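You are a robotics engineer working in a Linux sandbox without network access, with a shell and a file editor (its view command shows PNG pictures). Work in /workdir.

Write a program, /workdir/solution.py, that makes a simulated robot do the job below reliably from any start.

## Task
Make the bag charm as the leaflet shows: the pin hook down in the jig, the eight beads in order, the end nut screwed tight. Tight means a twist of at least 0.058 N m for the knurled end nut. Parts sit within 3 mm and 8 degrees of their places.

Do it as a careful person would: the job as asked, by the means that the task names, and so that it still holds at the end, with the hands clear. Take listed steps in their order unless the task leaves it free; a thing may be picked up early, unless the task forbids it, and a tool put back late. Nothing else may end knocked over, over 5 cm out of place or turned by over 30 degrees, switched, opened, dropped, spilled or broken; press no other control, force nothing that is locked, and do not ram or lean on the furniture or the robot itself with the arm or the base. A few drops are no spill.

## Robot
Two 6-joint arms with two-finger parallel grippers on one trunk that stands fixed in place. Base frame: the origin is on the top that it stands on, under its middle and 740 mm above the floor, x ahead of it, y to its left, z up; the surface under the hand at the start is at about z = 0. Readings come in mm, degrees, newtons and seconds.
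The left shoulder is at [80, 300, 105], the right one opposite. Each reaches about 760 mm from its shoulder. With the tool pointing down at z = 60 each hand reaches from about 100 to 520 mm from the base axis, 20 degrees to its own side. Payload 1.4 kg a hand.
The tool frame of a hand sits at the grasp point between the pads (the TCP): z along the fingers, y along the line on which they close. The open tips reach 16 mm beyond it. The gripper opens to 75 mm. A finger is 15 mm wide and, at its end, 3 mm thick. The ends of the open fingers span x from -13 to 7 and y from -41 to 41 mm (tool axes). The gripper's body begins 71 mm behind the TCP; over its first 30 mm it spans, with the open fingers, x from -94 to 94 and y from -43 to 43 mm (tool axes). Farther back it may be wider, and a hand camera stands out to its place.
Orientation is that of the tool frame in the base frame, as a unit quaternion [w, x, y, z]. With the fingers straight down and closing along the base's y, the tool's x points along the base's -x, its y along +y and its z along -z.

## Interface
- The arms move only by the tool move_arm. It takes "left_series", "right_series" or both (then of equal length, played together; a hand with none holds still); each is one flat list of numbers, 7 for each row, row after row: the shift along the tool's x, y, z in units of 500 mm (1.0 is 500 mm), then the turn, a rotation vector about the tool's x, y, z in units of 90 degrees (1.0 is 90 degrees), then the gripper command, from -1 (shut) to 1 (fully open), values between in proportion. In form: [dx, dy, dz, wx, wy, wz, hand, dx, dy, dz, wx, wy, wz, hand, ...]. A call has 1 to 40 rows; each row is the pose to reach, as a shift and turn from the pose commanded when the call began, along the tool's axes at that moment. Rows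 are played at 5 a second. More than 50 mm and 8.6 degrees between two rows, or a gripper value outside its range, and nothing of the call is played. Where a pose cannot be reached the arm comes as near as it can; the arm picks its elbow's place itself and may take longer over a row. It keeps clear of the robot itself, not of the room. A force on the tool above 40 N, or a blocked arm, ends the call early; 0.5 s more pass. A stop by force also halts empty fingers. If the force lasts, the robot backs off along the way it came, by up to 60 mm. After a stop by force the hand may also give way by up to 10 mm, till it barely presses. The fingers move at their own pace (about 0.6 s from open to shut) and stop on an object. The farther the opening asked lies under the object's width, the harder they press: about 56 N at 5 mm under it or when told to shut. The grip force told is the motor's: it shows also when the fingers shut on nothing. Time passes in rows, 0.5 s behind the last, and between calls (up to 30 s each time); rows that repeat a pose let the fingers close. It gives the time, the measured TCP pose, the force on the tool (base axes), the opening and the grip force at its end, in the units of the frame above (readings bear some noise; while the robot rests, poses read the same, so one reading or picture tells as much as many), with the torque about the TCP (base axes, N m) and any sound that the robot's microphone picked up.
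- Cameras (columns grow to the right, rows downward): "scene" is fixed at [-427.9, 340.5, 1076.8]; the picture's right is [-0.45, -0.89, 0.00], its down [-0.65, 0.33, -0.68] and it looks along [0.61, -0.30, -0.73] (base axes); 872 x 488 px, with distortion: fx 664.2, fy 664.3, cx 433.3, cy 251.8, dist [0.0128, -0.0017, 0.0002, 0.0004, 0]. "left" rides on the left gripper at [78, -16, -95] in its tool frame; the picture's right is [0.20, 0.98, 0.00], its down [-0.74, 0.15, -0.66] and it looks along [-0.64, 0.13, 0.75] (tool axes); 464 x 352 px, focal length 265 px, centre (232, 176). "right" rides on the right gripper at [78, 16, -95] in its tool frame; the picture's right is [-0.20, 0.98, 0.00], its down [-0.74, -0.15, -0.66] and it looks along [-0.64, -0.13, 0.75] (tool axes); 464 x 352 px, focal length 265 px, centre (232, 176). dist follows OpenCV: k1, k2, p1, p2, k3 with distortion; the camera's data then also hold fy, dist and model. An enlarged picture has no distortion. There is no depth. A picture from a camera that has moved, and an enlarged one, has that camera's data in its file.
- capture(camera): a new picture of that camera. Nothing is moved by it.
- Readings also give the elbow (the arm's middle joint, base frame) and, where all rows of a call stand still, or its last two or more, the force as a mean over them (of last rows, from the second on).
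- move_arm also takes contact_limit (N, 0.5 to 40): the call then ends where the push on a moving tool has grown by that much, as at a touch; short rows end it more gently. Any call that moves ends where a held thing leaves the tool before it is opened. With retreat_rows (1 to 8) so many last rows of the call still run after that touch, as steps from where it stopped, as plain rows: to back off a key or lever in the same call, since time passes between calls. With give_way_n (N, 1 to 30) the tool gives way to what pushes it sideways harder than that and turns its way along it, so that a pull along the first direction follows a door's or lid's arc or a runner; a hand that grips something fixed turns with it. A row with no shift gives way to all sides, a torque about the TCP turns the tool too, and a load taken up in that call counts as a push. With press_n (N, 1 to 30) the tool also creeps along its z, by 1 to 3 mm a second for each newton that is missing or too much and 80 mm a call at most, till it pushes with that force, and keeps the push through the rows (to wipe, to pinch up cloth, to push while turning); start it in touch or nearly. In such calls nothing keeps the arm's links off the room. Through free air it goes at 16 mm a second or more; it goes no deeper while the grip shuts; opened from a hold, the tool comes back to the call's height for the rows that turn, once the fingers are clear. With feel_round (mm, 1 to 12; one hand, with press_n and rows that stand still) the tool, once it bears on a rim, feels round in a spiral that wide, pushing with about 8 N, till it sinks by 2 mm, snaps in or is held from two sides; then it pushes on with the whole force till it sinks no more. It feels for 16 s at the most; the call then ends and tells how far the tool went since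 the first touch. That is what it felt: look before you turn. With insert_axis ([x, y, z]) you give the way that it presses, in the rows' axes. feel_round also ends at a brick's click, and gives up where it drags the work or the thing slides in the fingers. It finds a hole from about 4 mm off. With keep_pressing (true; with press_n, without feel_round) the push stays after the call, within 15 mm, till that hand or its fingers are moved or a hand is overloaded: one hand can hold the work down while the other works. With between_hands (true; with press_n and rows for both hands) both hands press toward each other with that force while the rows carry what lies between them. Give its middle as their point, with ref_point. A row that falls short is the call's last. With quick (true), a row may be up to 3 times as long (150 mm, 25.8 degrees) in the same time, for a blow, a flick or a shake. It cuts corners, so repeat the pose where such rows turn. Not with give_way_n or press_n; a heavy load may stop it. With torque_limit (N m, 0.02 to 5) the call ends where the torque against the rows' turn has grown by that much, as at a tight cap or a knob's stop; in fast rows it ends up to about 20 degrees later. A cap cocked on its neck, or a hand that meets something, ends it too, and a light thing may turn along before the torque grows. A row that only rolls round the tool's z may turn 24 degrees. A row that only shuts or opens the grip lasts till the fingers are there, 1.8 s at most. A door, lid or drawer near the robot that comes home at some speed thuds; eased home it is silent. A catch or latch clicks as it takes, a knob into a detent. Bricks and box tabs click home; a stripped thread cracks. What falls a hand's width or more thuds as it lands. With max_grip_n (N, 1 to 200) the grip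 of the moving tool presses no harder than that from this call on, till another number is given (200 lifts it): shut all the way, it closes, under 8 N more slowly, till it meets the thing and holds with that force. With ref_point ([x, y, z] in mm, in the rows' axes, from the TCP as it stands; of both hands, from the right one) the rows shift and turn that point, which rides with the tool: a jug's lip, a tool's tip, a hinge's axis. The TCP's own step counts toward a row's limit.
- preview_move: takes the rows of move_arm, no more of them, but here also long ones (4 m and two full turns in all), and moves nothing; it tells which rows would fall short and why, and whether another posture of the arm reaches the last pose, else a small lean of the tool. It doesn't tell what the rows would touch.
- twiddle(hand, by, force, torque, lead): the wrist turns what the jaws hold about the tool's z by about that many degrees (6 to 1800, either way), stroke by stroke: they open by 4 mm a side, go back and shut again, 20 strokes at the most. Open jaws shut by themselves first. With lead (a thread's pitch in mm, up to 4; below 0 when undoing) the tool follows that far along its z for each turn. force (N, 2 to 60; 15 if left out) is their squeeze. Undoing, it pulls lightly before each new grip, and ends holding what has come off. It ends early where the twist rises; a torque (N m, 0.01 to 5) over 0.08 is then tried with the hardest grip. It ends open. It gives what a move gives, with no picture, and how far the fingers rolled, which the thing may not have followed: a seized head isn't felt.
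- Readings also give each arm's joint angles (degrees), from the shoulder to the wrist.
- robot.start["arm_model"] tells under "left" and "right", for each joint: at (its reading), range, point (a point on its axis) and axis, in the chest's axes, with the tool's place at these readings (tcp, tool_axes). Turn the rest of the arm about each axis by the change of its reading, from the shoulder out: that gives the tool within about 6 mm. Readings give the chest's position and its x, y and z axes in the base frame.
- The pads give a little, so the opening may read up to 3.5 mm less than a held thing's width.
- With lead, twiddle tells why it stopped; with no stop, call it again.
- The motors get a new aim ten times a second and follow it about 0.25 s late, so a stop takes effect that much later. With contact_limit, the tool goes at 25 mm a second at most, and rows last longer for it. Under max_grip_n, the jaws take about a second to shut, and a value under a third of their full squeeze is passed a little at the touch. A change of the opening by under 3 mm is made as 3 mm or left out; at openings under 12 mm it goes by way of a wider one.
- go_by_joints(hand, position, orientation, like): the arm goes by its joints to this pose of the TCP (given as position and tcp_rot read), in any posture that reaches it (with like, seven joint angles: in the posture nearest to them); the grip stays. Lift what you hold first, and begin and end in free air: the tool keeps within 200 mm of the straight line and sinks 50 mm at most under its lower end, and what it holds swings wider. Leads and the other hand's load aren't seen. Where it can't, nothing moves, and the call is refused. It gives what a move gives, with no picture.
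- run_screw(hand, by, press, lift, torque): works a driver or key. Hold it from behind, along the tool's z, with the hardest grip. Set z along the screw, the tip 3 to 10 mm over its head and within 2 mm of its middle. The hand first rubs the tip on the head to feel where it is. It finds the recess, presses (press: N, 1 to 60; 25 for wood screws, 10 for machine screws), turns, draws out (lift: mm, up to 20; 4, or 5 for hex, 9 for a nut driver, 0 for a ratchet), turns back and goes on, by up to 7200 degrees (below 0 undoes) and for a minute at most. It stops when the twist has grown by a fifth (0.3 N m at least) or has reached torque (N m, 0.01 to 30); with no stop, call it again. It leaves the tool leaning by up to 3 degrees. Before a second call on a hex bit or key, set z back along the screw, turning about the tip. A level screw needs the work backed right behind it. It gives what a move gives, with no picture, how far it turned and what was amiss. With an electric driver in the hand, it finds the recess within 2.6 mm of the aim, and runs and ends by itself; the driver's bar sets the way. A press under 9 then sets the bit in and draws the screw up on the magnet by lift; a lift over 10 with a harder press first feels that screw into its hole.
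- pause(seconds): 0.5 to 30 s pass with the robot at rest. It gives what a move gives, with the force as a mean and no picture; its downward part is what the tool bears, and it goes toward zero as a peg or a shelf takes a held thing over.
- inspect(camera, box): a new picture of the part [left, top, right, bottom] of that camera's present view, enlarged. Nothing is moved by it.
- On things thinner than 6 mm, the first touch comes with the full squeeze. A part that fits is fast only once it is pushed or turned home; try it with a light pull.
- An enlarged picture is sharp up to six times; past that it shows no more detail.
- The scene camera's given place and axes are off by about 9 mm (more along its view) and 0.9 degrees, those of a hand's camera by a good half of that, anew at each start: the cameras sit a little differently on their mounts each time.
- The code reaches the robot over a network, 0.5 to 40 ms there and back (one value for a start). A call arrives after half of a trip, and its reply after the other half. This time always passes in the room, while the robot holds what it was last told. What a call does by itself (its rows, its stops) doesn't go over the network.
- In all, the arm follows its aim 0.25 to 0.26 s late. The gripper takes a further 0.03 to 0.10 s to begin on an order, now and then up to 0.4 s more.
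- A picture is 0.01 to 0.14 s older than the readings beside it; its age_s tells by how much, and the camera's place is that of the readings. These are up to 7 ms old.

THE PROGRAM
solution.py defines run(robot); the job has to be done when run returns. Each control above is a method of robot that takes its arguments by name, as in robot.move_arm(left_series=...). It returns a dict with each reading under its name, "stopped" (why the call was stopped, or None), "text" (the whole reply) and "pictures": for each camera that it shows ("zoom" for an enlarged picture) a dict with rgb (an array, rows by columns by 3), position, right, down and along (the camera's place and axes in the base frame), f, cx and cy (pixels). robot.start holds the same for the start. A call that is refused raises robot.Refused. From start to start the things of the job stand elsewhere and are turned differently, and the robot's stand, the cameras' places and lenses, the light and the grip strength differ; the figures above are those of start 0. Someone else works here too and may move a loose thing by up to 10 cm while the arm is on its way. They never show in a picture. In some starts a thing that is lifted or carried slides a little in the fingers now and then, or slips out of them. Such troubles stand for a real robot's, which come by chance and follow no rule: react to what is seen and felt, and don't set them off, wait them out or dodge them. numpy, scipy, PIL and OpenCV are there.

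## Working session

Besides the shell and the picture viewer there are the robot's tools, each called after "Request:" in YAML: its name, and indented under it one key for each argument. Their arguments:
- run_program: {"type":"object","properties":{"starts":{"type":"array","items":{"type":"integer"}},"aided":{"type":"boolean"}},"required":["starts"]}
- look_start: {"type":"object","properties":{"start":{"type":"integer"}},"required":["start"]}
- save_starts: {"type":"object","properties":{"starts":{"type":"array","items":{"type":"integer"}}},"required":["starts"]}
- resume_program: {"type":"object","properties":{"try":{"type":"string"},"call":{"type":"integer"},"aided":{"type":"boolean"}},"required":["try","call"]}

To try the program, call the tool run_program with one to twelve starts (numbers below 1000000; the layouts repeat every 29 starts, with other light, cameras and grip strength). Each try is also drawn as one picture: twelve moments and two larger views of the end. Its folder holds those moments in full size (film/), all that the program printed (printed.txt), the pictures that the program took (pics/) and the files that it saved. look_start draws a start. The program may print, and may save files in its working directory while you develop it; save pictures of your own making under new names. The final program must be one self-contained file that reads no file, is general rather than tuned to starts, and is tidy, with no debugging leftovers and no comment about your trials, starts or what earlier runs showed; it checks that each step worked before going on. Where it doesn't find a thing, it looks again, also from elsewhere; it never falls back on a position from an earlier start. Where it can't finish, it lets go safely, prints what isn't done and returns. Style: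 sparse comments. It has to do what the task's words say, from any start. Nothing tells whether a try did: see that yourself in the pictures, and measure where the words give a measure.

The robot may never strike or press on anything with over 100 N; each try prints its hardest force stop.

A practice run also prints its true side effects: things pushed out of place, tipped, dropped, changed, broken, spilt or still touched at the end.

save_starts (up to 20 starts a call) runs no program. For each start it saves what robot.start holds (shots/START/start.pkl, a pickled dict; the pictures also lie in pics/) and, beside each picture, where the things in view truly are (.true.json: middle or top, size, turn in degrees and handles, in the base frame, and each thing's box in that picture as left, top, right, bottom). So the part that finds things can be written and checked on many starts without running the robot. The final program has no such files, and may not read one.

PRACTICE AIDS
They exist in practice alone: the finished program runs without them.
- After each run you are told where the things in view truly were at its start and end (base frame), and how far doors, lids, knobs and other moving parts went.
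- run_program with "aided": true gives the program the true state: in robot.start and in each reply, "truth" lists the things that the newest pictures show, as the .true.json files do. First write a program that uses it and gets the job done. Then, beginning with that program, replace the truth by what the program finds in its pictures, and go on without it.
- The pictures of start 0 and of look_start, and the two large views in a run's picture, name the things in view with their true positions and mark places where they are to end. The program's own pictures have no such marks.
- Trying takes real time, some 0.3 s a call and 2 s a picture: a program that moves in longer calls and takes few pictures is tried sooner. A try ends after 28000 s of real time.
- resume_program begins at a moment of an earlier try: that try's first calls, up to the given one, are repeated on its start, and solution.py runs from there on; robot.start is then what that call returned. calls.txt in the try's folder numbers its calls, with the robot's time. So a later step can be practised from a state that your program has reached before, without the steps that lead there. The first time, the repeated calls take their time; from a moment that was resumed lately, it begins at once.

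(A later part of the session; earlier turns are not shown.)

```bash
cd /workdir; cat src/world.py src/arm.py
```

```text
# --------------------------------------------------------------- obstacles

LEAFLET_WIDTH, LEAFLET_LENGTH, LEAFLET_LEAN = 420.0, 297.0, 27 * DEG
# the camera mast and the arms' feet, as rods with a radius
POSTS = [(0 * UP, 44 * UP, 48), (0 * UP, np.array([-90.0, 0, 700]), 36)]
POSTS += [(shoulder(side) * [1, 1, 0], shoulder(side), 48) for side in SIDE]


def hand_spheres(side, opening):
    """The gripper as rows of x, y, z and radius in the tool's axes."""
    finger = [(14.4, (-3.5, 0.5, 4.4), 1.6), (10, (-7, -1, 4.6), 1.9), (5, (-11.5, -3.5, 4.6), 2.2),
              (-1, (-16, -6, 4.3), 2.6), (-8, (-20, -8, 3.5), 3.5), (-17, (-23, -10, 2), 6),
              (-30, (-30, -15, 0), 9), (-48, (-44, -23, -2), 13), (-64, (-84, -63, -33, -3), 13)]
    rows = [(x, s * (opening / 2 + r), z, r) for z, xs, r in finger for x in xs for s in (-1, 1)]
    rows += [(x, y, -86, 19) for x in (-77, -55, -33, -11) for y in (-26, 0, 26)]
    rows += [(-44, 0, -120, 34), (-44, 0, -166, 42), (85, -17 * SIDE[side], -104, 17),
             (50, -11 * SIDE[side], -110, 11), (15, -7 * SIDE[side], -115, 11)]
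    return np.array(rows, float)


def arm_spheres(points, R, hand):
    """Centres and radii of spheres that cover an arm: the hand's, those of the wrist's motor, and ten on the links."""
    upper, fore, wrist = np.moveaxis(np.diff(points[..., :4, None, :], axis=-3), -3, 0)
    outward = unit(np.cross(wrist, np.cross(upper, fore)))
    centres = [points[..., 4:, :] + hand[:, :3] @ np.swapaxes(R, -1, -2),
               points[..., 3:4, :] + np.array([[42], [72]]) * outward - 0.05 * wrist]
    radii = [hand[:, 3], [34, 34]]
    for link, shares, radius in ((2, (0, 0.5), 44), (1, (0, 0.2, 0.4, 0.6, 0.8), 44), (0, (0.3, 0.55, 0.8), 38)):
        a, b = points[..., link:link + 1, :], points[..., link + 1:link + 2, :]
        centres.append(a + np.array(shares)[:, None] * (b - a))
        radii.append([radius] * len(shares))
    return np.concatenate(centres, -2), np.concatenate(radii)


def to_box(points, centre, yaw, half):
    d = np.abs((points - centre) @ spin(2, yaw)) - half
    return norm(np.maximum(d, 0)) + np.minimum(d.max(-1), 0)


def to_rod(points, a, b, radius):
    along = np.clip((points - a) @ (b - a) / max((b - a) @ (b - a), 1e-9), 0, 1)
    return norm(points - a - along[..., None] * (b - a)) - radius


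def to_feet(points):
    plates = [to_box(points, shoulder(side) * [1, 1, 0], 0.0, np.array([37, 102, 20])) for side in SIDE]
    return np.min(plates + [to_rod(points, *post) for post in POSTS], 0)


def to_leaflet(points, foot, yaw):
    """The leaflet's lower edge runs along its x through foot; it leans back toward its y."""
    x, y, z = np.moveaxis((points - foot) @ spin(2, yaw), -1, 0)
    d = np.stack([z * np.sin(LEAFLET_LEAN) - y * np.cos(LEAFLET_LEAN), np.abs(x) - LEAFLET_WIDTH / 2,
                  z - LEAFLET_LENGTH * np.cos(LEAFLET_LEAN)], -1)
    return norm(np.maximum(d, 0)) + np.minimum(d.max(-1), 0)


def find_path(start, goal, clearance, margin):
    """Joint-space corners of a short way that keeps the margin, except near its ends."""
    ends = clearance(np.array([start, goal])) - 1.0

    def clear(a, b):
        q = np.linspace(a, b, int(np.abs(b - a).sum() / (3 * DEG)) + 2)
        allowed = np.minimum(ends[0] + 150 * np.abs(q - start).max(1), ends[1] + 150 * np.abs(q - goal).max(1))
        return np.all(clearance(q) >= np.minimum(margin, allowed))

    def raised(q, by):
        return np.clip(q + by * np.array([0, -1.0, 0.2, 0.3, 0, 0]), [-9, -1.2, 0.6, -1.4, -9, -9], [9, 9, 2.9, 1.4, 9, 9])

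    ways = [[]]
    for by in np.array([6, 12, 20, 30, 45]) * DEG:
        ways += [[raised((start + goal) / 2, by)], [raised(start, by), raised(goal, by)]]
    rng = np.random.default_rng(0)
    for spread in np.linspace(10, 45, 300) * DEG:
        vias = np.array([start, goal]) + rng.normal(0, spread, (2, 6)) * [0.6, 1, 1, 1, 0.6, 0.6]
        vias = raised(vias, spread)
        if joint_room(vias).min() > 5:
            ways += [list(vias[:1]), list(vias[1:]), list(vias)]
    for vias in ways:
        path = [start] + vias + [goal]
        if all(clear(a, b) for a, b in zip(path, path[1:])):
            return path
    raise Trouble("no clear way for the arm")


# -------------------------------------------------------------------- arms

def picture_axes(picture):
    axes = np.array([picture["right"], picture["down"], picture["along"]], float).T
    return Rotation.from_matrix(axes).as_matrix()


class Arm:
    """One arm with its camera. Joint angles are the motors'; poses are true ones, by the calibration."""

    # joint offsets, sag per N m, camera shift and turn, shift and tilt of the arm's foot, wrist play
    USUAL = np.r_[np.array([0, 0.4, 0, 0, 0, 0, 0, 0.03, 0.08, 0.2, 0.6, 0]) * DEG, np.zeros(6), 2.7, 0, 0,
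                  np.array([0, -0.9, 0.3]) * DEG]
    SPREAD = np.r_[np.array([1, 0.7, 0.7, 2.8, 1.8, 3, 0.001, 0.06, 0.1, 0.4, 0.6, 0.3]) * DEG, 3.5, 3.5, 9.0,
                   [0.5 * DEG] * 3, 3.5, 3.0, 3.0, np.array([0.35, 0.4, 0.2]) * DEG]

    def __init__(self, robot, side):
        self.robot, self.side = robot, side
        self.errors = self.USUAL.copy()
        self.reading = robot.start
        self.aim = self.read_pose()
        self.grip, self.load, self.refused = self.opening, np.zeros((0, 4)), []
        picture = robot.start["pictures"][side]
        p, R = self.aim
        self.mount = R.T @ (picture["position"] - p), R.T @ picture_axes(picture)

    @property
    def opening(self):
        return self.reading[self.side + "_opening"]

    def read_pose(self):
        w, *xyz = self.reading[self.side + "_tcp_rot"]
        return np.array(self.reading[self.side + "_position"]), Rotation.from_quat(xyz + [w]).as_matrix()

    @property
    def joints(self):
        return ik(self.side, *self.read_pose())[0]

    @property
    def aimed_joints(self):
        return ik(self.side, *self.aim)[0]

    @property
    def pose(self):
        return self.pose_at(self.joints)

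    @property
    def aimed_pose(self):
        return self.pose_at(self.aimed_joints)

    def joint_error(self, q, errors):
        load = gravity_load(self.side, q)
        return errors[:6] + errors[6:12] * load + np.eye(6)[4] * errors[23] * np.tanh(load / 0.1)

    def foot(self, errors):
        place, tilt = shoulder(self.side) * [1, 1, 0], turn([*errors[21:23], 0])
        return place + errors[18:21] + 235 * errors[3] * X - tilt @ place, tilt

    def links(self, q, errors=None):
        errors = self.errors if errors is None else errors
        points, R = chain(self.side, q + self.joint_error(q, errors))
        shift, tilt = self.foot(errors)
        return shift + points @ tilt.T, tilt @ R

    def pose_at(self, q, errors=None):
        points, R = self.links(q, errors)
        return points[..., 4, :], R

    def reach(self, p, R):
        """Joint angles for a pose, and the room that the motors have left there in degrees."""
        shift, tilt = self.foot(self.errors)
        bent, room = ik(self.side, (p - shift) @ tilt, tilt.T @ R)
        q = bent - self.joint_error(bent - self.joint_error(bent - self.errors[:6], self.errors), self.errors)
        return q, np.minimum(joint_room(q), room + 3)

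    def spheres(self, q, opening):
        return arm_spheres(*self.links(q), np.r_[hand_spheres(self.side, opening), self.load])

    def camera_in_tool(self, errors=None):
        errors = self.errors if errors is None else errors
        return self.mount[0] + self.mount[1] @ errors[12:15], self.mount[1] @ turn(errors[15:18])

    def camera_pose(self, q, errors=None):
        p, R = self.pose_at(q, errors)
        shift, axes = self.camera_in_tool(errors)
        return p + R @ shift, R @ axes

    def picture_joints(self, picture):
        R = picture_axes(picture) @ self.mount[1].T
        return ik(self.side, picture["position"] - R @ self.mount[0], R)[0]

    def rows(self, joints, grip):
        (p, R), (points, axes) = self.aim, fk(self.side, joints)
        rows = np.c_[(points - p) @ R / 500, rotvec(R.T @ axes) / (np.pi / 2),
                     np.full(len(joints), np.clip(grip / 37.5 - 1, -1, 1))]
        return {self.side + "_series": rows.ravel().tolist()}

    def may_pass(self, joints, grip):
        """Whether the robot's own guard lets the arm take all of these joint angles."""
        lead = np.linspace(self.aimed_joints, joints[0], 8)[1:-1]
        text = self.robot.preview_move(**self.rows(np.r_[lead, joints], grip))["text"]
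        short = re.search(r"fall short: row ([\d, ]+)", text)
        return not short or int(short[1].split(",")[-1]) <= len(lead)

    def play(self, joints, grip=None, **options):
        """Plays joint angles as rows."""
        self.grip = self.grip if grip is None else grip
        for first in range(0, len(joints), 40):
            part = joints[first:first + 40]
            self.reading = self.robot.move_arm(**self.rows(part, self.grip), **options)
            self.aim, why, text = fk(self.side, part[-1]), self.reading["stopped"], self.reading["text"]
            if why or (self.strayed(2.5) and "out of reach" in text):
                self.refused.append(part[-1])
                self.aim = self.read_pose()
                raise Trouble(why or "the arm did not get to a pose")

    def strayed(self, by):
        p, R = self.read_pose()
        return norm(p - self.aim[0]) + 150 * norm(rotvec(R.T @ self.aim[1])) > by

    def pace(self, joints, step):
        """Rows along a finely sampled way: even steps, eased at both ends."""
        points, axes = fk(self.side, joints)
        turns = norm(rotvec(np.swapaxes(axes[:-1], 1, 2) @ axes[1:]))
        cost = np.maximum(norm(np.diff(points, axis=0)) / step, turns / min(7.5 * DEG, step * 0.5 * DEG))
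        cost = np.r_[0, np.cumsum(cost + 1e-9)]
        count = int(np.ceil(cost[-1])) + 1
        speed = np.ones(count)
        speed[[0, -1]] = 0.5
        at = np.cumsum(speed) / speed.sum() * cost[-1]
        return np.stack([np.interp(at, cost, j) for j in joints.T], 1)

    def follow(self, corners, step=36.0, grip=None):
        corners = [self.aimed_joints] + list(corners)
        fine = np.concatenate([np.linspace(a, b, 40) for a, b in zip(corners, corners[1:])])
        self.play(self.pace(fine, step), grip)
        if self.strayed(10):
            self.aim = self.read_pose()

    def way_to(self, p, R):
        """The joint angles along a straight way of the aim; None if it leaves the arm's reach."""
        p0, R0 = self.aimed_pose
        share = np.linspace(0, 1, 30)[:, None]
        joints, room = self.reach(p0 + share * (p - p0), R0 @ turn(share * rotvec(R0.T @ R)))
        return None if room.min() < min(0, room[0] - 0.5) else joints

    def line(self, p, R, step=12.0):
        joints = self.way_to(p, R)
        if joints is None:
            raise Trouble("a pose is out of reach")
        self.play(self.pace(joints, step))

    def shift(self, by, swing=(0, 0, 0), step=12.0):
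        p, R = self.aimed_pose
        self.line(p + by, turn(swing) @ R, step)

    def back_off(self, by):
        """Draws the hand back along its fingers, or as nearly so as the joints and the robot's guard allow."""
        p, R = self.aimed_pose
        for length, slant in itertools.product((by, by / 2), (0, 0.4, -0.4, 1, -1, 2.5)):
            way = length * unit(slant * np.sign(R[2, 0]) * R[:, 0] - R[:, 2])
            joints = self.way_to(p + way, R)
            if way[2] > -1 and joints is not None and self.may_pass(joints[4::5], self.grip):
                return self.shift(way)

    def go(self, p, R, tolerance=0.7, tries=3, step=12.0):
        """Moves straight until the pose that is read is the given one."""
        start = self.aimed_pose
        for _ in range(tries):
            self.shift(p - self.pose[0], rotvec(R @ self.pose[1].T), step)
            if self.strayed(30) or "leant on" in self.reading["text"]:
                self.refused.append(self.aimed_joints)
                self.line(*start)
                raise Trouble("the arm is blocked")
            if norm(p - self.pose[0]) < tolerance:
                return

    def set_grip(self, opening, **options):
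        self.play(np.array([self.aimed_joints] * 2), opening, **options)

    def twist(self, count):
        """The torque on the tool about the vertical, as a mean of so many readings."""
        readings = [self.reading] + [self.robot.pause(seconds=0.5) for _ in range(count - 1)]
        return np.mean([reading[self.side + "_torque"][2] for reading in readings])
```

```bash
cd /workdir; cat src/scene.py src/dev.py
```

```text
# --------------------------------------------------------------- the bench

class Part:
    def __init__(self, kind, pose):
        self.kind, (self.p, self.R) = kind, pose
        self.placed = False

    @property
    def pose(self):
        return self.p, self.R

    def spheres(self):
        return np.array([[0, 0, 0, 0.6 * max(self.kind.width, self.kind.height)]])

    def distance(self, points):
        x, y, z = np.moveaxis((points - self.p) @ self.R, -1, 0)
        half = self.kind.width / 2
        if self.kind.square:
            return to_box(np.stack([x, y, z], -1), 0, 0.0, half)
        d = np.stack([np.hypot(x, y) - half + 2, np.abs(z) - self.kind.height / 2 + 2], -1)
        return norm(np.maximum(d, 0)) + np.minimum(d.max(-1), 0) - 2


class Pin(Part):
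    def __init__(self, pose):
        super().__init__(PIN, pose)

    def spheres(self):
        return np.array([(0, 0, z, 9) for z in np.arange(-19, PIN_TIP, 16)])

    def at(self, z):
        return self.p + z * self.R[:, 2]

    def distance(self, points):
        hook = to_box((points - self.p) @ self.R, -12.5 * UP, 0.0, np.array([8.8, 6, 15.5]))
        return np.minimum(hook, to_rod(points, self.p, self.at(PIN_TIP), 1.5))


def to_fixture(points, pose, boxes):
    """Distance to boxes (x, y, half length, half width, height) that stand on the table."""
    local = (points - pose[0]) @ pose[1]
    return np.min([to_box(local, np.array([x, y, 0]), 0.0, np.array(half)) for x, y, *half in boxes], 0)


BOARD_BOXES = [(0, 0, 85, 60, 10)] + [(x, y, 1.5, 1.5, 16) for x in (-55, 0, 55) for y in (-30, 30)]
CLUTTER_TOP = 85.0
WALL = 535.0        # how far behind the jig the wall runs, on the leaflet's side
JIG_BOXES = [(0, 0, 40, 25, JIG_TOP), (0, 0, 62, 13, 3), (-51, 0, 5, 5, 6), (51, 0, 5, 5, 6)]
REST_BOXES = [(0, 0, 65, 20, 6), (-50, 0, 5, 20, 25), (50, 0, 5, 20, 25)]


def coarse_spheres(side, q):
    centres, radii = arm_spheres(*chain(side, q), hand_spheres(side, 75))
    keep = (radii > 8) | (np.arange(len(radii)) % 5 == 0)
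    return centres[..., keep, :], radii[keep]


def leeway(arm, q, other=None, daring=0.0):
    """How far the arm is from where the robot's own guard, going by the motors' angles, would halt it."""
    centres, radii = coarse_spheres(arm.side, q)
    hand, reach = centres[..., :-10, :], radii[:-10] - daring
    gaps = [to_rod(centres, *post) - radii - margin + min(daring, 20) for post, margin in zip(POSTS, (20, 16))] + [to_feet(hand) - reach - 16]
    gaps += [to_rod(hand, *post) - reach - 28 for post in POSTS[2:]]
    gaps.append((norm(hand[..., None, :] - centres[..., None, -3:, :]) - radii[-3:]).min(-1) - reach - 10)
    wrist = chain(arm.side, q)[0][..., 3:4, :] - shoulder(arm.side)
    gaps.append(np.sum(wrist * (spin(2, q[..., :1]) @ X), -1) - 45)     # over the shoulder a pose does not settle the joints
    column = shoulder(arm.side) * [1, -1, 1]
    gaps.append(to_rod(centres, column, column + 180 * UP, 40) - radii - 48)
    if other:
        others, sizes = coarse_spheres(other.side, other.joints)
        gaps.append((norm(centres[..., None, :] - others) - sizes).min(-1) - radii - 52)
    return np.concatenate(gaps, -1).min(-1)


class Bench:
    """The cameras, the arms and what is known of the things on the table."""

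    def __init__(self, robot):
        self.robot = robot
        self.arms = {side: Arm(robot, side) for side in SIDE}
        self.scene = FixedCamera(robot.start["pictures"]["scene"])
        self.cameras = [self.scene] + list(self.arms.values())
        self.tables = {}
        for camera in self.cameras:
            self.note_table(camera, robot.start["pictures"][camera.side]["rgb"])
        self.leaflet, self.leaflet_doubt = None, 70.0
        self.boards, self.jig, self.rest, self.clutter = [], None, None, None
        self.pin, self.parts, self.views = None, [], []
        self.grasp, self.tight, self.daring = None, False, 0.0
        self.setbacks, self.rng = 0, np.random.default_rng(0)

    def whim(self, count=None):
        """Noise on merits that grows with the setbacks in a step, so that it is not tried the same way again."""
        return self.rng.normal(0, 0.08 * min(max(self.setbacks - 1, 0), 4), count)

    def other(self, arm):
        return self.arms["left" if arm.side == "right" else "right"]

    def add(self, part):
        if part.kind is PIN:
            self.pin = part
        else:
            self.parts.append(part)

    def remove(self, part):
        self.pin = None if part is self.pin else self.pin
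        self.parts = [other for other in self.parts if other is not part]

    def charm(self):
        """The parts that are in place, from the pin up."""
        return [part for part in [self.pin] + self.parts if part is not None and part.placed]

    def stack_top(self):
        """How far up the pin the beads reach."""
        return COLLAR + sum(part.kind.height for part in self.charm()[1:] if part.kind is not NUT)

    def levels(self, low):
        """The shapes and heights of the collar and the parts on the pin that reach above low."""
        parts = [(part.kind, (part.p - self.pin.p)[2]) for part in self.charm()[1:]]
        return [(DISC, 0.0)] * bool(low < COLLAR) + [(kind.shape, z) for kind, z in parts if z + kind.height / 2 > low]

    def note_table(self, camera, rgb):
        colour = table_colour(rgb)
        if colour is not None:
            self.tables.setdefault(camera.side, []).append(colour)

    def make_view(self, camera, picture):
        seen = self.tables.get(camera.side) or sum(self.tables.values(), [])
        view = View(camera, picture, np.median(seen, 0))
        view.hands = [(arm, view.joints if arm is camera else arm.joints, arm.opening) for arm in self.arms.values()]
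        view.update()
        return view

    def capture(self, camera):
        picture = self.robot.capture(camera=camera.side)["pictures"][camera.side]
        self.note_table(camera, picture["rgb"])
        return self.make_view(camera, picture)

    def zoom(self, camera, uv, factor):
        size = np.array(self.robot.start["pictures"][camera.side]["rgb"].shape[1::-1])
        half = size / (2 * np.clip(factor, 1, 6))
        uv = np.clip(uv, half, size - half)
        box = np.r_[uv - half, uv + half].round(2).tolist()
        return self.make_view(camera, self.robot.inspect(camera=camera.side, box=box)["pictures"]["zoom"])

    def close_up(self, camera, place, radius):
        """An enlarged picture of what lies within radius of a place."""
        picture = self.robot.start["pictures"][camera.side]
        eye, axes = camera.camera_pose(camera.joints)
        v = (place - eye) @ axes
        uv = v[:2] / v[2] * picture["f"] + [picture["cx"], picture["cy"]]
        return self.zoom(camera, uv, len(picture["rgb"]) / 2 / (radius * picture["f"] * norm(v) / v[2] ** 2))

    def hidden(self, view):
        """The pixels in which the robot or the leaflet may show."""
        mask = paint_hull(view, leaflet_points(*self.leaflet, self.leaflet_doubt / 2))
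        for arm, q, opening in view.hands:
            mask |= paint_spheres(view, *arm.spheres(q, opening))
        for a, b, radius in POSTS:
            mask |= paint_spheres(view, np.linspace(a, b, int(norm(b - a) / 25) + 2), np.full(99, radius))
        if view.camera is self.scene:
            dark = cv2.blur(view.rgb[..., 0], (5, 5)) < 0.6 * np.exp(view.table[0])
            size = int(view.f / 35)
            mask |= cv2.dilate(cv2.erode(dark.astype(np.uint8), np.ones((size, size))), np.ones((2 * size,) * 2)) > 0
        return mask

    def fixtures(self):
        found = [(board, BOARD_BOXES) for board in self.boards] + [(self.jig, JIG_BOXES), (self.rest, REST_BOXES)]
        return [(pose, boxes) for pose, boxes in found if pose is not None]

    def ground(self, p):
        """The level of what lies under a point."""
        under = [boxes[0][4] for pose, boxes in self.fixtures() if to_fixture(p * [1, 1, 0], pose, boxes[:1]) < 0]
        return max(under, default=0.0)

    def distance(self, points, without=()):
        """From points to the nearest thing that is not an arm."""
        foot, yaw = self.leaflet
        slide = spin(2, yaw) @ X * self.leaflet_doubt
        d = [to_leaflet(points, foot + s * slide, yaw) - self.leaflet_doubt / 4 for s in (-1, 1)]
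        d = np.min(d + [to_feet(points), points[..., 2] - (CLUTTER_TOP if self.clutter is None else 0)], 0)
        if self.jig is not None:
            centre, R = self.jig
            d = np.minimum(d, WALL - (points - centre) @ R[:, 1] * np.sign((foot - centre) @ R[:, 1]))
        low = points[..., 2] < 90
        for pose, boxes in self.fixtures():
            if not any(pose is thing for thing in without):
                near = low & (norm(points - pose[0]) < 190)
                d[near] = np.minimum(d[near], to_fixture(points[near], pose, boxes))
        if self.clutter is not None and not any(self.clutter is thing for thing in without):
            d = np.minimum(d, np.hypot(Mosaic.at(self.clutter, points), np.maximum(points[..., 2] - CLUTTER_TOP, 0)))
        for thing in self.parts + [self.pin]:
            if thing is not None and not any(thing is other for other in without):
                near = norm(points - thing.p) < (260 if thing is self.pin else 90)
                d[near] = np.minimum(d[near], thing.distance(points[near]))
        return d

    def clearance(self, arm, q, opening=None, without=()):
        """The least gap between the arm and anything else: as it is, or empty at the given opening."""
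        if opening is None:
            hand = np.r_[hand_spheres(arm.side, max(arm.opening, arm.grip)), arm.load]
        else:
            hand = hand_spheres(arm.side, opening)
        centres, radii = arm_spheres(*arm.links(q), hand)
        room = (self.distance(centres[..., :-3, :], without) - 1.15 * radii[:-3]).min(-1)
        other = None if any(self.other(arm) is thing for thing in without) else self.other(arm)
        if other:
            bulky = (radii > 8) | (np.arange(len(radii)) % 5 == 0)
            room = np.minimum(room, (self.to_arm(other, centres[..., bulky, :]) - radii[bulky]).min(-1) - 15)
        for refused in arm.refused:
            room = np.minimum(room, 8 * (np.abs(q - refused).max(-1) / DEG - 4))
        return np.minimum(room, 4 * leeway(arm, q, other, self.daring))

    def to_arm(self, arm, points, q=None):
        centres, radii = arm.spheres(arm.joints if q is None else q, arm.opening)
        bulky = (radii > 5) | (np.arange(len(radii)) % 5 == 0)
        return (norm(points[..., None, :] - centres[bulky]) - radii[bulky]).min(-1)

    def sight(self, eyes, target, arms, without=(), skip=5.0):
        """How clear the lines from eyes to the target are: the least gap beside them, per distance from it."""
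        steps = skip + np.array([0, 3, 7, 12, 20, 30, 45, 60, 80, 100, 125, 150, 180, 220, 270, 330, 400, 480])
        steps = np.minimum(steps, norm(eyes - target)[..., None] - 40)
        points = target + unit(eyes - target)[..., None, :] * steps[..., None]
        gaps = np.min([self.distance(points, without)] + [self.to_arm(arm, points) for arm in arms], 0)
        return (gaps / np.minimum(steps, 60)).min(-1)

    def make_room(self, arm, q, margin):
        """Parks the other arm if it is in the way of these joint angles, or of any in a row of them."""
        if (self.clearance(arm, q) < np.minimum(self.clearance(arm, q, without=[self.other(arm)]), margin)).any():
            self.park(self.other(arm), q)

    def travel(self, arm, q, margin=22.0, **options):
        """Takes the arm to these joint angles; the other arm gives way if it has to."""
        self.make_room(arm, q, margin)
        try:
            path = find_path(arm.joints, q, lambda qs: self.clearance(arm, qs), margin)
        except Trouble:
            if not len(self.other(arm).load):
                self.park(self.other(arm), q)
            path = find_path(arm.joints, q, lambda qs: self.clearance(arm, qs), margin / 2)
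        arm.follow(path[1:], **options)

    def polar_pose(self, arm, inward, radius, height, swing, tilt):
        """Joints for a pose given about the shoulder (degrees), drawn in until it is clear; or None."""
        direction = -SIDE[arm.side] * inward * DEG
        radii = np.arange(radius, 130, -20.0)
        points = shoulder(arm.side) * [1, 1, 0] + radii[:, None] * (spin(2, direction) @ X) + height * UP
        q, room = arm.reach(points, orient(direction - SIDE[arm.side] * swing * DEG, tilt * DEG))
        good = np.flatnonzero((room > 4) & (self.clearance(arm, q) > 18))
        return q[good[0]] if len(good) else None

    def park(self, arm, others_goal=None):
        """Folds the arm beside its foot, or else stretches it away, clear of where the other arm is to go."""
        other = self.other(arm)
        goals = np.reshape([] if others_goal is None else others_goal, (-1, 6))
        for radius, inward in itertools.product((190, 370), (-60, -80, -30, 0, 30, 60, -110, 90)):
            q = self.polar_pose(arm, inward, radius, 190, 0, 15 if radius < 300 else 25)
            if q is None:
                continue
            centres, radii = arm.spheres(q, arm.opening)
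            if all((self.to_arm(other, centres, goal) - radii).min() > 65 for goal in goals):
                if np.abs(q - arm.joints).max() > 3 * DEG:
                    arm.follow(find_path(arm.joints, q, lambda qs: self.clearance(arm, qs), 22)[1:])
                return
        if len(goals) and leeway(other, goals, arm, self.daring).min() < min(-10, leeway(other, goals, None, self.daring).min()):
            other.refused.append(goals[-1])
            raise Trouble("the arms are in each other's way")

    def viewpoint(self, arm, target, merit, ranges, without, skip):
        """The merit of the best place for the arm's camera, how clear the sight is there, and its joint angles.

        Where room is short, the target may come to lie at a side of the picture.
        """
        other = self.other(arm)
        busy = len(other.load) > 0
        sides = (0, -0.62, 0.62) if busy or self.setbacks else 0
        heading, tilt, far, side = grid(np.arange(0, 360, 10) * DEG, np.arange(-20, 75, 10) * DEG, ranges, sides)
        R, (place, axes) = orient(heading, tilt), arm.camera_in_tool()
        way = np.einsum("nij,nj->ni", R @ axes, unit(side[:, None] * X + [0, -0.17, 1]))
        eye = target - far[:, None] * way
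        q, room = arm.reach(eye - R @ place, R)
        keep = (room > 6) & ((eye - R @ place)[:, 2] > 60)
        keep[keep] = self.clearance(arm, q[keep], 75, [] if busy else [other]) > 22
        if not keep.any():
            return -np.inf, -1, None
        q, eye, far, way, side = q[keep], eye[keep], far[keep], way[keep], side[keep]
        clear = np.minimum(self.sight(eye, target, [other] * busy, without, skip), 0.15)
        score = merit(-way) + 8 * clear - far / 700 - side ** 2 - 0.15 * np.abs(q - arm.joints).max(1) + self.whim(len(q))
        best = np.argsort(-score)[:40]
        if busy:
            score[best] += self.clearance(arm, np.linspace(arm.joints, q[best], 9)[1:-1], 75).min(0) > 5
        return score.max(), clear[score.argmax()], q[score.argmax()]

    def look(self, target, merit, ranges=(190, 240, 300, 370), without=(), skip=5.0, either=False):
        """Points an empty hand's camera at the target from the direction with most merit; gives that arm.

        The arm that is better placed is taken if it sees the target clearly, unless either is asked for.
        """
        options = {}
        for arm in sorted(self.arms.values(), key=lambda arm: abs(norm((target - shoulder(arm.side))[:2]) - 300)):
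            if not len(arm.load) and (either or all(clear < 0.1 for _, clear, _ in options.values())):
                options[arm] = self.viewpoint(arm, target, merit, ranges, without, skip)
        arm = max(options, key=lambda arm: options[arm][0])
        (_, clear, q), other = options[arm], self.other(arm)
        if q is None:
            raise Trouble("no place to look from")
        if self.sight(arm.camera_pose(q)[0], target, [other], without, skip) < clear - 0.01:
            self.park(other, q)
        if np.abs(q - arm.joints).max() > 4 * DEG or arm.grip < 70:
            self.travel(arm, q, grip=75)
        return arm


# ---- development helpers
import pickle, time, traceback, base64, zlib, sys, os
np.set_printoptions(precision=2, suppress=True, linewidth=200)
LOG = []
OUT = open('out.txt', 'w', buffering=1)
T0 = time.time()
CALLS = [0]
def say(*a): print('%4.0f c%d' % (time.time() - T0, CALLS[0]), *a, file=OUT)
def caller(skip=('make_view', 'logged_view', 'zoom', 'close_up', 'capture', '<listcomp>', '<genexpr>', 'caller')):
    f = sys._getframe(1)
    while f.f_code.co_name in skip: f = f.f_back
    return f.f_code.co_name
_make_view = Bench.make_view
def logged_view(self, camera, picture):
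    v = _make_view(self, camera, picture); tag = caller()
    v.entry = dict(tag=tag, side=v.camera.side, png=cv2.imencode('.jpg' if tag == 'gather_views' else '.png', v.rgb)[1], f=v.f, centre=v.centre, joints=v.joints, table=v.table, call=CALLS[0],
                   hands=[(a.side, q, o) for a, q, o in v.hands], marks={}, n=len(LOG))
    LOG.append(v.entry); return v
Bench.make_view = logged_view
def mark(views, shape, fit):
    for v in views:
        if hasattr(v, 'entry'):
            uv = seen_edges(v, shape, fit.pose)[1]; old = v.entry['marks'].get(id(shape))
            if old is None or len(views) > 1 or fit.evidence >= old[2]: v.entry['marks'][id(shape)] = (uv.astype(np.float32), fit.score, fit.evidence if len(views) == 1 else 1e9)
_fit = Fit.__init__
def logged_fit(self, views, shape, *a, **k):
    _fit(self, views, shape, *a, **k); mark(views, shape, self)
Fit.__init__ = logged_fit
def state(b):
    return dict(errors=[c.errors for c in b.cameras], leaflet=b.leaflet, doubt=b.leaflet_doubt, boards=b.boards, jig=b.jig, rest=b.rest, more=dict(clutter=b.clutter, tight=b.tight), tables=b.tables,
                parts=[(p.kind.name, p.p, p.R) for p in b.parts], flags=[{k: v for k, v in vars(p).items() if k not in ('kind', 'p', 'R')} for p in b.parts],
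                pin=None if b.pin is None else b.pin.pose, pinflags=None if b.pin is None else {k: v for k, v in vars(b.pin).items() if k not in ('kind', 'p', 'R')},
                arms={s: (a.aim, a.grip, a.reading and {k: v for k, v in a.reading.items() if k not in ('pictures', 'truth')}) for s, a in b.arms.items()}, call=CALLS[0])
POINTS = []
def checkpoint(b, name): POINTS.append((name, pickle.loads(pickle.dumps(state(b))))); say('checkpoint', name)
def dump(b, **k):
    pickle.dump(dict(log=LOG, start={k: v for k, v in b.robot.start.items() if k != 'truth'}, state=state(b), points=POINTS, **k), open('log.pkl', 'wb'))
TRUTH = []
class Proxy:
    def __init__(self, robot, start=None):
        self.real, self.start, self.Refused = robot, start or robot.start, robot.Refused
    def __getattr__(self, name):
        def call(**k):
            CALLS[0] += 1
            r = getattr(self.real, name)(**k)
            if r.get('truth'): TRUTH[:] = r['truth']
            odd = [l for l in r.get('text', '').split('\n') if l.strip() and not l.startswith(('time', 'left_', 'right_', 'chest', 'left joints', 'right joints'))]
            if odd and name not in ('inspect', 'capture', 'preview_move'):
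                say('   TEXT', name, ' | '.join(odd)[:500])
                if 'left_position' in r and ('reach' in r['text'] or 'leant' in r['text']): say('     AT', [(s, r[s + '_position'], r[s + '_tcp_rot']) for s in SIDE])
            return r
        return call
def brief(x):
    if isinstance(x, Part): return '%s@%s z%s' % (x.kind.name if x.kind else 'pin', x.p.round(1), x.R[:, 2].round(2))
    if isinstance(x, Kind): return x.name
    if isinstance(x, Arm): return x.side
    if isinstance(x, Fit): return 'fit(%s z%s s%.2f e%.0f sh%.2f)' % (x.p.round(1), x.R[:, 2].round(2), x.score, x.evidence, x.shown)
    if isinstance(x, View): return 'v%d' % x.entry['n'] if hasattr(x, 'entry') else 'view'
    if isinstance(x, np.ndarray): return str(x.round(2)) if x.size < 8 else 'arr'
    if isinstance(x, (str, bool, int, type(None))): return str(x)
    if isinstance(x, float): return '%.2f' % x
    if isinstance(x, (list, tuple)): return '(' + ','.join(map(brief, x[:4])) + ')' if len(x) < 5 else '[%d]' % len(x)
    if type(x).__name__ == 'Grasp': return 'grasp(%s hp%s axis%s open%.0f)' % (x.arm.side, x.p.round(1), x.R[:, 2].round(2), x.opening)
    return ''
DEPTH = [0]
def trace_calls(*names):
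    def wrap_(fn):
        def traced(*a, **k):
            DEPTH[0] += 1; pad = ' ' * DEPTH[0]; head = fn.__name__ + '(' + ' '.join(filter(None, map(brief, a))) + ')'
            try: r = fn(*a, **k); say(pad + head, '->', brief(r)); return r
            except Trouble as e: say(pad + head, 'TROUBLE', e); raise
            except Exception as e: say(pad + head, 'TROUBLE BUG', traceback.format_exc()[-900:]); raise
            finally: DEPTH[0] -= 1
        return traced
    for n in names:
        if '.' in n: c, m = n.split('.'); setattr(globals()[c], m, wrap_(getattr(globals()[c], m)))
        else: globals()[n] = wrap_(globals()[n])
STRAYS = []
_play = Arm.play
def logged_play(self, joints, *a, **k):
    why = _play(self, joints, *a, **k); p, R = self.read_pose()
    off, ang = norm(p - self.aim[0]), norm(rotvec(R.T @ self.aim[1])) / DEG
    if (off > 8 or ang > 2.5) and STRAYS.append(0) is None and len(STRAYS) < 12: say('   STRAYED %s %.1f mm %.1f deg rows %d' % (self.side, off, ang, len(joints)), self.joints / DEG, self.aimed_joints / DEG)
    return why
Arm.play = logged_play
def restore(b, S):
    for c, e in zip(b.cameras, S['errors']): c.errors = e
    b.leaflet, b.leaflet_doubt, b.boards, b.jig, b.rest, b.tables = [S[k] for k in ('leaflet', 'doubt', 'boards', 'jig', 'rest', 'tables')]
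    b.parts = [Part(KINDS[k], (p, R)) for k, p, R in S['parts']]
    for p, f in zip(b.parts, S['flags']): vars(p).update(f)
    b.pin = None if S['pin'] is None else Pin(S['pin'])
    if b.pin: vars(b.pin).update(S['pinflags'])
    for s, a in b.arms.items(): a.aim, a.grip, a.reading = S['arms'][s]
    vars(b).update(S.get('more', {}))
def dev_bench(robot):
    if 'RESUME' not in globals(): return Bench(Proxy(robot))
    D = pickle.loads(zlib.decompress(base64.b64decode(RESUME)))
    for p in D['start']['pictures'].values(): p['rgb'] = np.zeros(p['rgb'], np.uint8)
    b = Bench(Proxy(robot, D['start'])); restore(b, D['state']); CALLS[0] = D['state']['call']
    for a in b.arms.values():
        a.reading = robot.start if 'left_position' in robot.start else a.reading
        if a.strayed(6): a.aim = a.read_pose()
    return b
```

```bash
cd /workdir; cat src/find.py src/survey.py
```

```text
# ---------------------------------------------------------- finding things

def resting_poses(kind, p):
    if kind.square:
        return upright_poses(kind, p)
    slants = [(0, 0)] + [(tilt, yaw) for tilt, step in ((25, 60), (50, 36), (70, 30)) for yaw in range(0, 360, step)]
    return [(p, spin(2, yaw * DEG) @ spin(1, tilt * DEG)) for tilt, yaw in slants + [(90, y) for y in range(0, 180, 15)]]


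def lowest(kind, pose):
    return pose[0][2] + (kind.shape.points @ pose[1][2]).min()


def levelled(kind, R):
    """The axes, set exactly upright or lying where they nearly are."""
    z = R[:, 2]
    if kind.square:
        z = R[:, np.abs(R[2]).argmax()]
    flat = min((np.sign(z[2]) * UP, unit(z * [1, 1, 0])), key=lambda way: -way @ z)
    return turn(np.cross(z, flat)) @ R if flat @ z > np.cos(6 * DEG) else R


def settle(bench, view, kind, pose):
    """Slides a pose along the line of sight until the part rests on what lies under it."""
    p, R = pose[0], levelled(kind, pose[1])
    ray = unit(p - view.eye)
    options = {level: p + ray * (level - lowest(kind, (p, R))) / ray[2] for level in (0, REST_TOP, BOARD_TOP, JIG_TOP)}
    level = min(options, key=lambda z: norm(options[z] - p) + 40 * (bench.ground(options[z]) != z))
    return options[level], R


def has_colour(view, kind, pose):
    """Whether what shows inside the part's outline is coloured like it."""
    p, R = pose
    rim = trace(outline(p + kind.shape.points @ R.T, view.eye), 2.0)[0]
    points = np.concatenate([p + share * (rim - p) for share in (0.25, 0.5, 0.7, 0.85)])
    points = points[view.inside(view.project(points)) & ~view.covered(points)]
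    if len(points) < 10:
        return False
    colours = sample(view.colours(), view.project(points))
    if kind is NUT:
        return all(bead_coloured(colours, name).mean() < 0.25 for name in ("teal", "purple", "orange", "pink", "green", "gold"))
    if kind.name == "white":
        return (is_tint(colours, "grey", 0.25) & (colours[:, 0] > 0)).mean() > 0.35
    return bead_coloured(colours, kind.name).mean() > (0.1 if kind.name == "gold" else 0.25)


def knurling(view, kind, pose):
    """How plainly the nut's ribs show at this pose, up to 1."""
    if kind is not NUT:
        return 0.0
    _, uv, normals, _ = seen_edges(view, KNURL, pose)
    return np.sum(sample(edge_field(view, 1), uv) * doubled(normals)) / (len(uv) + 10) if len(uv) else 0.0


def is_shown(view, kind, fit):
    least = 0.27 if knurling(view, kind, fit.pose) > 0.53 else {"nut": 0.41, "white": 0.4, "gold": 0.33}.get(kind.name, 0.25)
    plain_disc = kind.name == "gold" and fit.score > 0.55   # it mirrors what is round it, so its colour varies
    return fit.score > least and fit.shown > 0.5 and fit.one_sided < 0.55 and (plain_disc or has_colour(view, kind, fit.pose))


def recognise(bench, view, kind, place, reach, count=5):
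    """The fit of a resting part near a place, or None; count poses are tried besides the upright one."""
    grain = max(0.5, 1.2 * view.depth(place) / view.f)
    poses, tipped = resting_poses(kind, place), Group(kind.shape, KNURL) if kind is NUT else kind.shape
    matches = match(view, kind.shape, poses[:1], reach, grain) + match(view, tipped, poses[1:], reach, grain, count)
    fits = [Fit([view], kind.shape, pose, [6, 6, 6, 0.25, 0.25, 0.25], reach=2.4 * grain) for _, pose in matches]
    fits = [fit for fit in fits if is_shown(view, kind, fit) and -12 < lowest(kind, fit.pose) - bench.ground(fit.p) < 14]
    if not fits:
        return None
    best = max(fits, key=lambda fit: fit.evidence + 5 * (abs(fit.R[2, 2]) > 0.99) + 50 * knurling(view, kind, fit.pose))
    best.p, best.R = settle(bench, view, kind, best.pose)
    return best


def hole_contrast(view, part, direction):
    """How much the middle of a part's face differs from the rest of that face."""
    face, axes = part.p + direction * part.kind.height / 2, axes_along(direction)
    colours = view.colours()
    core, rest = (sample(colours, view.project(face + np.concatenate([ring(r, 0, 16) for r in radii]) @ axes.T))
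                  for radii in ((0.6, 1.3, 2.0), (4.0, 5.0)))
    return float(np.percentile(norm(core - np.median(rest, 0)), 70) - np.median(norm(rest - np.median(rest, 0))))


def find_hole(bench, part, view):
    """Turns the nut's or the cube's axes so that the hole opens at its lower end."""
    x, y, z = part.R.T
    faces = sorted([x, y, z, -x, -y, -z] if part.kind.square else [z, -z], key=lambda face: -face[2])
    for _ in range(4):
        for face in list(faces):
            centre = part.p + face * part.kind.height / 2
            if (face @ unit(view.eye - centre) > 0.3 and bench.sight(view.eye, centre, [], [part], 3.0) > 0.15
                    and not view.covered(centre[None])[0]):
                holed = hole_contrast(view, part, face) > 0.2
                faces = [face] if holed else [f for f in faces if f @ face < 0.5 and (f @ face > -0.5 or not part.kind.square)]
                if all(abs(f @ faces[0]) > 0.5 for f in faces) and len(faces) < (3 if part.kind.square else 2):
                    across = min((x, y, z), key=lambda axis: abs(axis @ faces[0]))
                    part.R = np.c_[across, np.cross(-faces[0], across), -faces[0]]
                    return
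        open_faces = [f for f in faces if f[2] > -0.5]
        face = max(open_faces or faces, key=lambda f: bench.sight(part.p + 200 * unit(f + UP), part.p + 8 * f, [], [part], 3.0))
        arm = bench.look(part.p + 8 * face, lambda way: 2 * np.minimum(way @ face, 0.7), without=[part], skip=3.0)
        view = bench.close_up(arm, part.p, 22)
        fit = search(view, part.kind.shape, [part.pose], 8, [4, 4, 4, 0.03, 0.03, 0.03])
        if fit:
            view.slide(part.p - fit.p)
    raise Trouble(f"the hole of the {part.kind.name} part was not seen")


def slanting(tried):
    """The merit of looking down at half a right angle, from another side than before."""
    return lambda way: -2 * np.abs(way[:, 2] - 0.7) - sum(np.maximum(way @ other - 0.6, 0) * 3 for other in tried)


def examine(bench, part):
    """Looks at a resting part from near and corrects its pose; tells whether it is there."""
    tried, found, one_way = [], [], part.kind.square or part.kind is NUT
    while len(tried) < 2 + bool(found) and all(fit.score < (0.4 if one_way else 0.58) for fit, _ in found):
        view = bench.close_up(bench.look(part.p, slanting(tried), without=[part]), part.p, 28)
        tried.append(unit(view.eye - part.p))
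        fit = recognise(bench, view, part.kind, part.p, 12, 24)
        if fit:
            found.append((fit, view))
    if found:
        fit, view = max(found, key=lambda pair: pair[0].score)
        part.p, part.R = fit.pose
        if one_way:
            find_hole(bench, part, view)
    return bool(found)


def on_an_edge(bench, place):
    """Whether a place is on the outline of a fixture or of the clutter, where spots show that are no parts."""
    outlines = [to_box((place - p) @ R, 0, 0.0, np.array([*boxes[0][2:4], 999])) for (p, R), boxes in bench.fixtures()]
    return np.abs(outlines).min() < 7 or Mosaic.at(bench.clutter, place) < 20 or to_feet(place) < 8


def candidates(bench, kind, views, near):
    """Places where the views show something that may be this part and is not yet accounted for."""
    masks = [bench.hidden(view) for view in views]
    blobs = np.reshape([view.on_level(uv, 12) for view, mask in zip(views, masks)
                        for name, uv, _ in colour_blobs(view, mask) if name == kind.name], (-1, 3))
    blobs = [np.median(blobs[members], 0) for members in clusters(blobs, 15, 6)] if len(blobs) else []
    spots = sorted(Mosaic(views, masks, 13).spots(120), key=lambda spot: on_an_edge(bench, spot))
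    x, y = grid([-64, -21, 21, 64], [-40, 0, 40])
    cells = [place for p, R in bench.boards for place in p + np.c_[x, y, 0 * x + 19] @ R.T]
    things, fresh = [part.p for part in bench.parts], []
    for place in blobs + spots + cells:
        above = place[None] * [1, 1, 0] + 20 * UP
        if (all(norm(place[:2] - p[:2]) > 15 for p in things) and min(norm(place - shoulder(side)) for side in SIDE) < 740
                and bench.distance(above, bench.parts + bench.boards)[0] > 2):
            things.append(place)
            fresh.append(place)
    if near is not None:
        fresh.sort(key=lambda place: norm(place[:2] - near[:2]) > 130)
    return fresh[:12] + [place for place in fresh[12:] if bench.ground(place) == BOARD_TOP or kind is NUT][:30]


def hunt(bench, kind, views, near, moves):
    """Checks the candidates in close-ups, first from the scene camera, then from up to moves places of an arm."""
    places = candidates(bench, kind, views, near)
    for move in range(moves + 1):
        if not places:
            break
        try:
            camera = bench.look(places[0], slanting([]), (240, 300, 370), skip=15.0) if move else bench.scene
        except Trouble:
            places.pop(0)
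            continue
        whole = bench.zoom(camera, (0, 0), 1)
        hidden, checked = bench.hidden(whole), [0]
        for number, place in enumerate(places):
            uv = whole.project(place)
            if whole.inside(uv, 25) and not hidden[int(uv[1]), int(uv[0])] and (not move or norm(place - whole.eye) < 400):
                checked.append(number)
                fit = recognise(bench, bench.close_up(camera, place, 40), kind, place, 24)
                if fit and all(norm(fit.p - part.p) > 12 for part in bench.parts):
                    bench.parts.append(Part(kind, fit.pose))
                    return bench.parts[-1]
        places = [place for number, place in enumerate(places) if not move or number not in checked]
    return None


def fresh_views(bench, near):
    """Yields ever wider sets of views: around the place where a thing was lost, then of the whole table."""
    if near is None:
        yield bench.views
    else:
        views = []
        for _ in range(3):
            arm = bench.look(near, slanting([unit(view.eye - near) for view in views]), (300, 370), skip=30.0)
            views.append(bench.capture(arm))
        yield views
    for poses in (OUTSKIRTS, SURVEY + OUTSKIRTS):
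        views = list(look_round(bench, poses))
        yield views + scene_tiles(bench)


def find_part(bench, kind, near=None):
    for views in fresh_views(bench, near):
        part = hunt(bench, kind, views, near, 5)
        if part:
            return part
    raise Trouble(f"a {kind.name} part was not found")


def lay_pin(bench, view, pose):
    """The pose of a pin that shows like this and rests on its rest or on the ground."""
    p, R = pose
    uv = view.project(np.array([p, p + PIN_TIP * R[:, 2]]))
    ends = view.on_level(uv, PIN_RESTING)
    if bench.rest is None or to_fixture(ends.mean(0) * [1, 1, 0], bench.rest, REST_BOXES[:1]) > 0:
        ends = np.array([view.on_level(at, bench.ground(view.on_level(at, 10)) + r) for at, r in zip(uv, (6, 1.3))])
    return ends[0], turn(np.cross(R[:, 2], unit(ends[1] - ends[0]))) @ R


def lying_pin(middle, way, roll=0.0):
    return middle - 60 * way, np.c_[UP, np.cross(way, UP), way] @ spin(2, roll)


def rolled(views, pose):
    """The fit of the hook at that turn about the pin's length at which it shows best."""
    p, R = pose
    fits = [Fit(views, HOOK, (p, R @ spin(2, roll * DEG)), [0.3] * 3 + [0.005, 0.005, 0.04], R, reach=0.8)
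            for roll in range(-90, 90, 10)]
    return max(fits, key=lambda fit: fit.score)


def examine_pin(bench, middle, way):
    """Looks for the pin about a place, along a direction either way; notes its pose and tells whether it is there."""
    tried = []
    poses = [lying_pin(middle, spin(2, yaw * DEG) @ way * sense, roll)
             for yaw in np.arange(-6, 7, 1.5) for sense in (-1, 1) for roll in (0, np.pi / 2)]
    for _ in range(2):
        arm = bench.look(middle, lambda ways: slanting(tried)(ways) - np.abs(ways @ way), (300, 370), [bench.pin], 12.0)
        whole = bench.close_up(arm, middle, 120)
        tried.append(unit(whole.eye - middle))
        fits = [search(whole, shape, poses, 40, [6, 6, 6, 0.05, 0.05, 0.05], grain=0.7, count=5) for shape in (PIN.shape, PIN_ENDS)]
        if None in fits:
            continue
        p, R = lay_pin(bench, whole, max(fits, key=lambda fit: fit.score).pose)
        arm = bench.look(p, lambda ways: slanting([])(ways) - 2 * np.abs(ways @ R[:, 2] + 0.4), without=[bench.pin], skip=12.0)
        near = bench.close_up(arm, p, 40)
        for reach in (12, 28):
            fit = search(near, SHANK, [(p, R)], reach, [3, 3, 3, 0.003, 0.01, 0.01], R[:, [2, 0, 1]])
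            hook = fit and rolled([near], fit.pose)
            if hook and min(hook.score, fit.score) > 0.25 and abs(hook.R[:, 1] @ unit(near.eye - p)) > 0.2:
                bench.pin = Pin(lay_pin(bench, near, hook.pose))
                return True
    return False


def streaks(bench, views):
    """The middles and directions of thin straight streaks on the table, the plainest first."""
    found = []
    for view in views:
        mosaic = Mosaic([view], [bench.hidden(view)], 4)
        odd = mosaic.oddness() * cv2.erode(mosaic.seen.astype(np.uint8), np.ones((5, 5)))
        free = to_fixture(mosaic.places, bench.jig, JIG_BOXES) > 10
        found += mosaic.rectangles(odd * free, np.array([60, 2.6]), 3)
    lines = []
    for score, (p, R) in sorted(found, key=lambda line: -line[0]):
        if score > 0.04 and all(norm(across(p - q, way)) > 15 or abs(R[:, 0] @ way) < 0.98 for q, way in lines):
            lines.append((p + 4 * UP, R[:, 0]))
    return lines


def find_pin(bench, near=None):
    if bench.pin is not None:
        near = bench.pin.at(60)
        if examine_pin(bench, near, unit(bench.pin.R[:, 2] * [1, 1, 0])):
            return
    elif near is None and bench.rest is not None:
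        near = bench.rest[0] + PIN_RESTING * UP
        if examine_pin(bench, near, bench.rest[1][:, 0]):
            return
    bench.pin = None
    for views in fresh_views(bench, near):
        if any(examine_pin(bench, *line) for line in streaks(bench, views)[:4]):
            return
    raise Trouble("the pin was not found")


# -------------------------------------------------------------- the survey

# inward turn, radius, height, swing and tilt of the poses that each arm looks from
SURVEY = [(-25, 200, 190, 0, 12), (15, 200, 190, 0, 12), (55, 200, 190, 0, 12), (95, 200, 190, 10, 15),
          (85, 300, 160, -55, 15), (65, 340, 180, 45, 22), (50, 400, 200, -10, 28), (25, 300, 130, 55, 25),
          (5, 380, 170, -10, 20), (-5, 330, 130, 75, 10)]
OUTSKIRTS = [(130, 200, 190, 0, 20), (100, 330, 190, 20, 25), (30, 470, 170, 0, 35), (0, 470, 170, 0, 35),
             (-30, 370, 190, 0, 25), (-70, 230, 190, 0, 15), (-120, 200, 190, 0, 15)]


def scene_tiles(bench):
    return [bench.zoom(bench.scene, uv, 2.7) for uv in itertools.product((145, 436, 727), (81, 244, 407))]


def look_round(bench, poses):
    """Yields the view from each of these poses of each arm."""
    for arm in bench.arms.values():
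        bench.park(bench.other(arm))
        for pose in poses:
            q = bench.polar_pose(arm, *pose)
            if q is not None:
                bench.travel(arm, q, grip=75)
                yield bench.capture(arm)
    bench.park(arm)


def gather_views(bench):
    """Wide views, close-ups of beads and fingertip sightings from all three cameras."""
    for arm in bench.arms.values():
        bench.park(arm)
    wide, close, tips = scene_tiles(bench), [], []
    for number, view in enumerate(look_round(bench, SURVEY)):
        arm = view.camera
        wide.append(view)
        spots = [uv for _, uv, _ in colour_blobs(view, bench.hidden(view))]
        close += [bench.zoom(arm, uv, 6) for uv in spots if norm(view.on_level(uv, 10) - view.eye) < 480]
        for sign in (-1, 1) if number % 3 == 1 else ():
            p, R = arm.pose
            tips.append(fingertip(bench.close_up(arm, p + R @ [4, sign * 39, 12], 20), sign))
    return wide, close, [tip for tip in tips if tip]


def upright_poses(kind, p):
    return [(p, spin(2, yaw * DEG)) for yaw in (range(0, 90, 10) if kind.square else [0])]


def calibrate(bench, wide, close, tips):
    """Calibrates the arms and cameras on the beads, and gives those."""
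    blobs = [(view, name, uv) for view in wide for name, uv, _ in colour_blobs(view, bench.hidden(view))]
    beads = calibrate_roughly(bench.cameras, blobs, tips)
    for reach in (6, 2):
        sightings = []
        for view in close + [view for view in wide if view.camera is bench.scene]:
            view.update()
            for kind, mark in beads:
                p = mark.state[:3]
                if view.inside(view.project(p), 12 * view.f / view.depth(p)):
                    fit = search(view, kind.shape, upright_poses(kind, p), reach, [6, 6, 6, 0.01, 0.01, 1], count=2)
                    if fit and fit.score > 0.38:
                        sightings.append(Sighting(view, mark, view.project(fit.p), 0.5))
            view.fields.clear()
        for kind, mark in beads:
            mark.level, mark.doubt = rest_level(kind, mark.state[2] - 2), 0.5
        if len(sightings) < 12:
            raise Trouble("too few beads are in view to calibrate on")
        adjust(bench.cameras, sightings, tips)
    for view in wide + close:
        view.update()
    return [Part(kind, mark.pose) for kind, mark in beads if any(s.mark is mark for s in sightings)]


def fit_fixture(views, masks, shape, pose):
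    def shows(view, mask):
        uv = view.project(pose[0] + 15 * UP)
        return view.inside(uv, 20) and not mask[int(uv[1]), int(uv[0])] and 50 < view.depth(pose[0]) < 2 * view.f

    views = [view for view, mask in zip(views, masks) if shows(view, mask)]
    return Fit(views, shape, Fit(views, shape, pose, LYING_FLAT, reach=7).pose, LYING_FLAT, reach=2.5)


def woodiness(mosaic):
    colours = mosaic.colours
    return np.clip(-4 * (colours[..., 1] + colours[..., 2]), 0, 1) * is_tint(colours, "wood", 0.3) * (colours[..., 0] > -0.2)


def clutter_map(bench, mosaic):
    """Distances to the large unknown things: where no view shows bare table."""
    flat = mosaic.places * [1, 1, 0]
    known = [to_fixture(flat, *fixture) for fixture in bench.fixtures()] + [to_feet(flat) - 10]
    unknown = (mosaic.seen & ~mosaic.bare & (np.min(known, 0) > 8)).astype(np.uint8)
    large = cv2.morphologyEx(unknown, cv2.MORPH_OPEN, cv2.getStructuringElement(cv2.MORPH_ELLIPSE, (13, 13)))
    return np.maximum(cv2.distanceTransform(1 - large, cv2.DIST_L2, 5) * mosaic.CELL - 10, 0)


def find_fixtures(bench, views):
    """Finds the leaflet, the boards, the jig, the pin's rest and the clutter."""
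    for _ in range(2):
        bench.leaflet = find_leaflet(views[:9] + views[9::2], bench.leaflet)[0]
    bench.leaflet_doubt = 15.0
    masks = [bench.hidden(view) for view in views]
    low, high = Mosaic(views, masks, 9), Mosaic(views, masks, JIG_TOP)

    def best(found, shape):
        fits = [fit_fixture(views, masks, shape, pose) for _, pose in found]
        return sorted([fit for fit in fits if fit.score > 0.2], key=lambda fit: -fit.score)

    jigs = best(high.rectangles(woodiness(high), JIG_HALF, 3), JIG)
    if not jigs:
        raise Trouble("the jig was not found")
    bench.jig = jigs[0].pose
    grey = is_tint(low.colours, "grey", 0.17) & (low.colours[..., 0] > 0)
    bench.boards = [fit.pose for fit in best(low.rectangles(grey, BOARD_HALF, 3), BOARD)[:2]]
    wood = woodiness(low) * (to_fixture(low.places, bench.jig, JIG_BOXES) > 12)
    bench.rest = next((fit.pose for fit in best(low.rectangles(wood, REST_HALF, 2), REST)), None)
    bench.clutter = clutter_map(bench, low)
    for view in views:
        view.fields.clear()


def survey(bench):
    bench.leaflet = find_leaflet([bench.make_view(bench.scene, bench.robot.start["pictures"]["scene"])])[0]
    wide, close, tips = gather_views(bench)
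    bench.parts = calibrate(bench, wide, close, tips)
    bench.views = wide
    find_fixtures(bench, wide)
```

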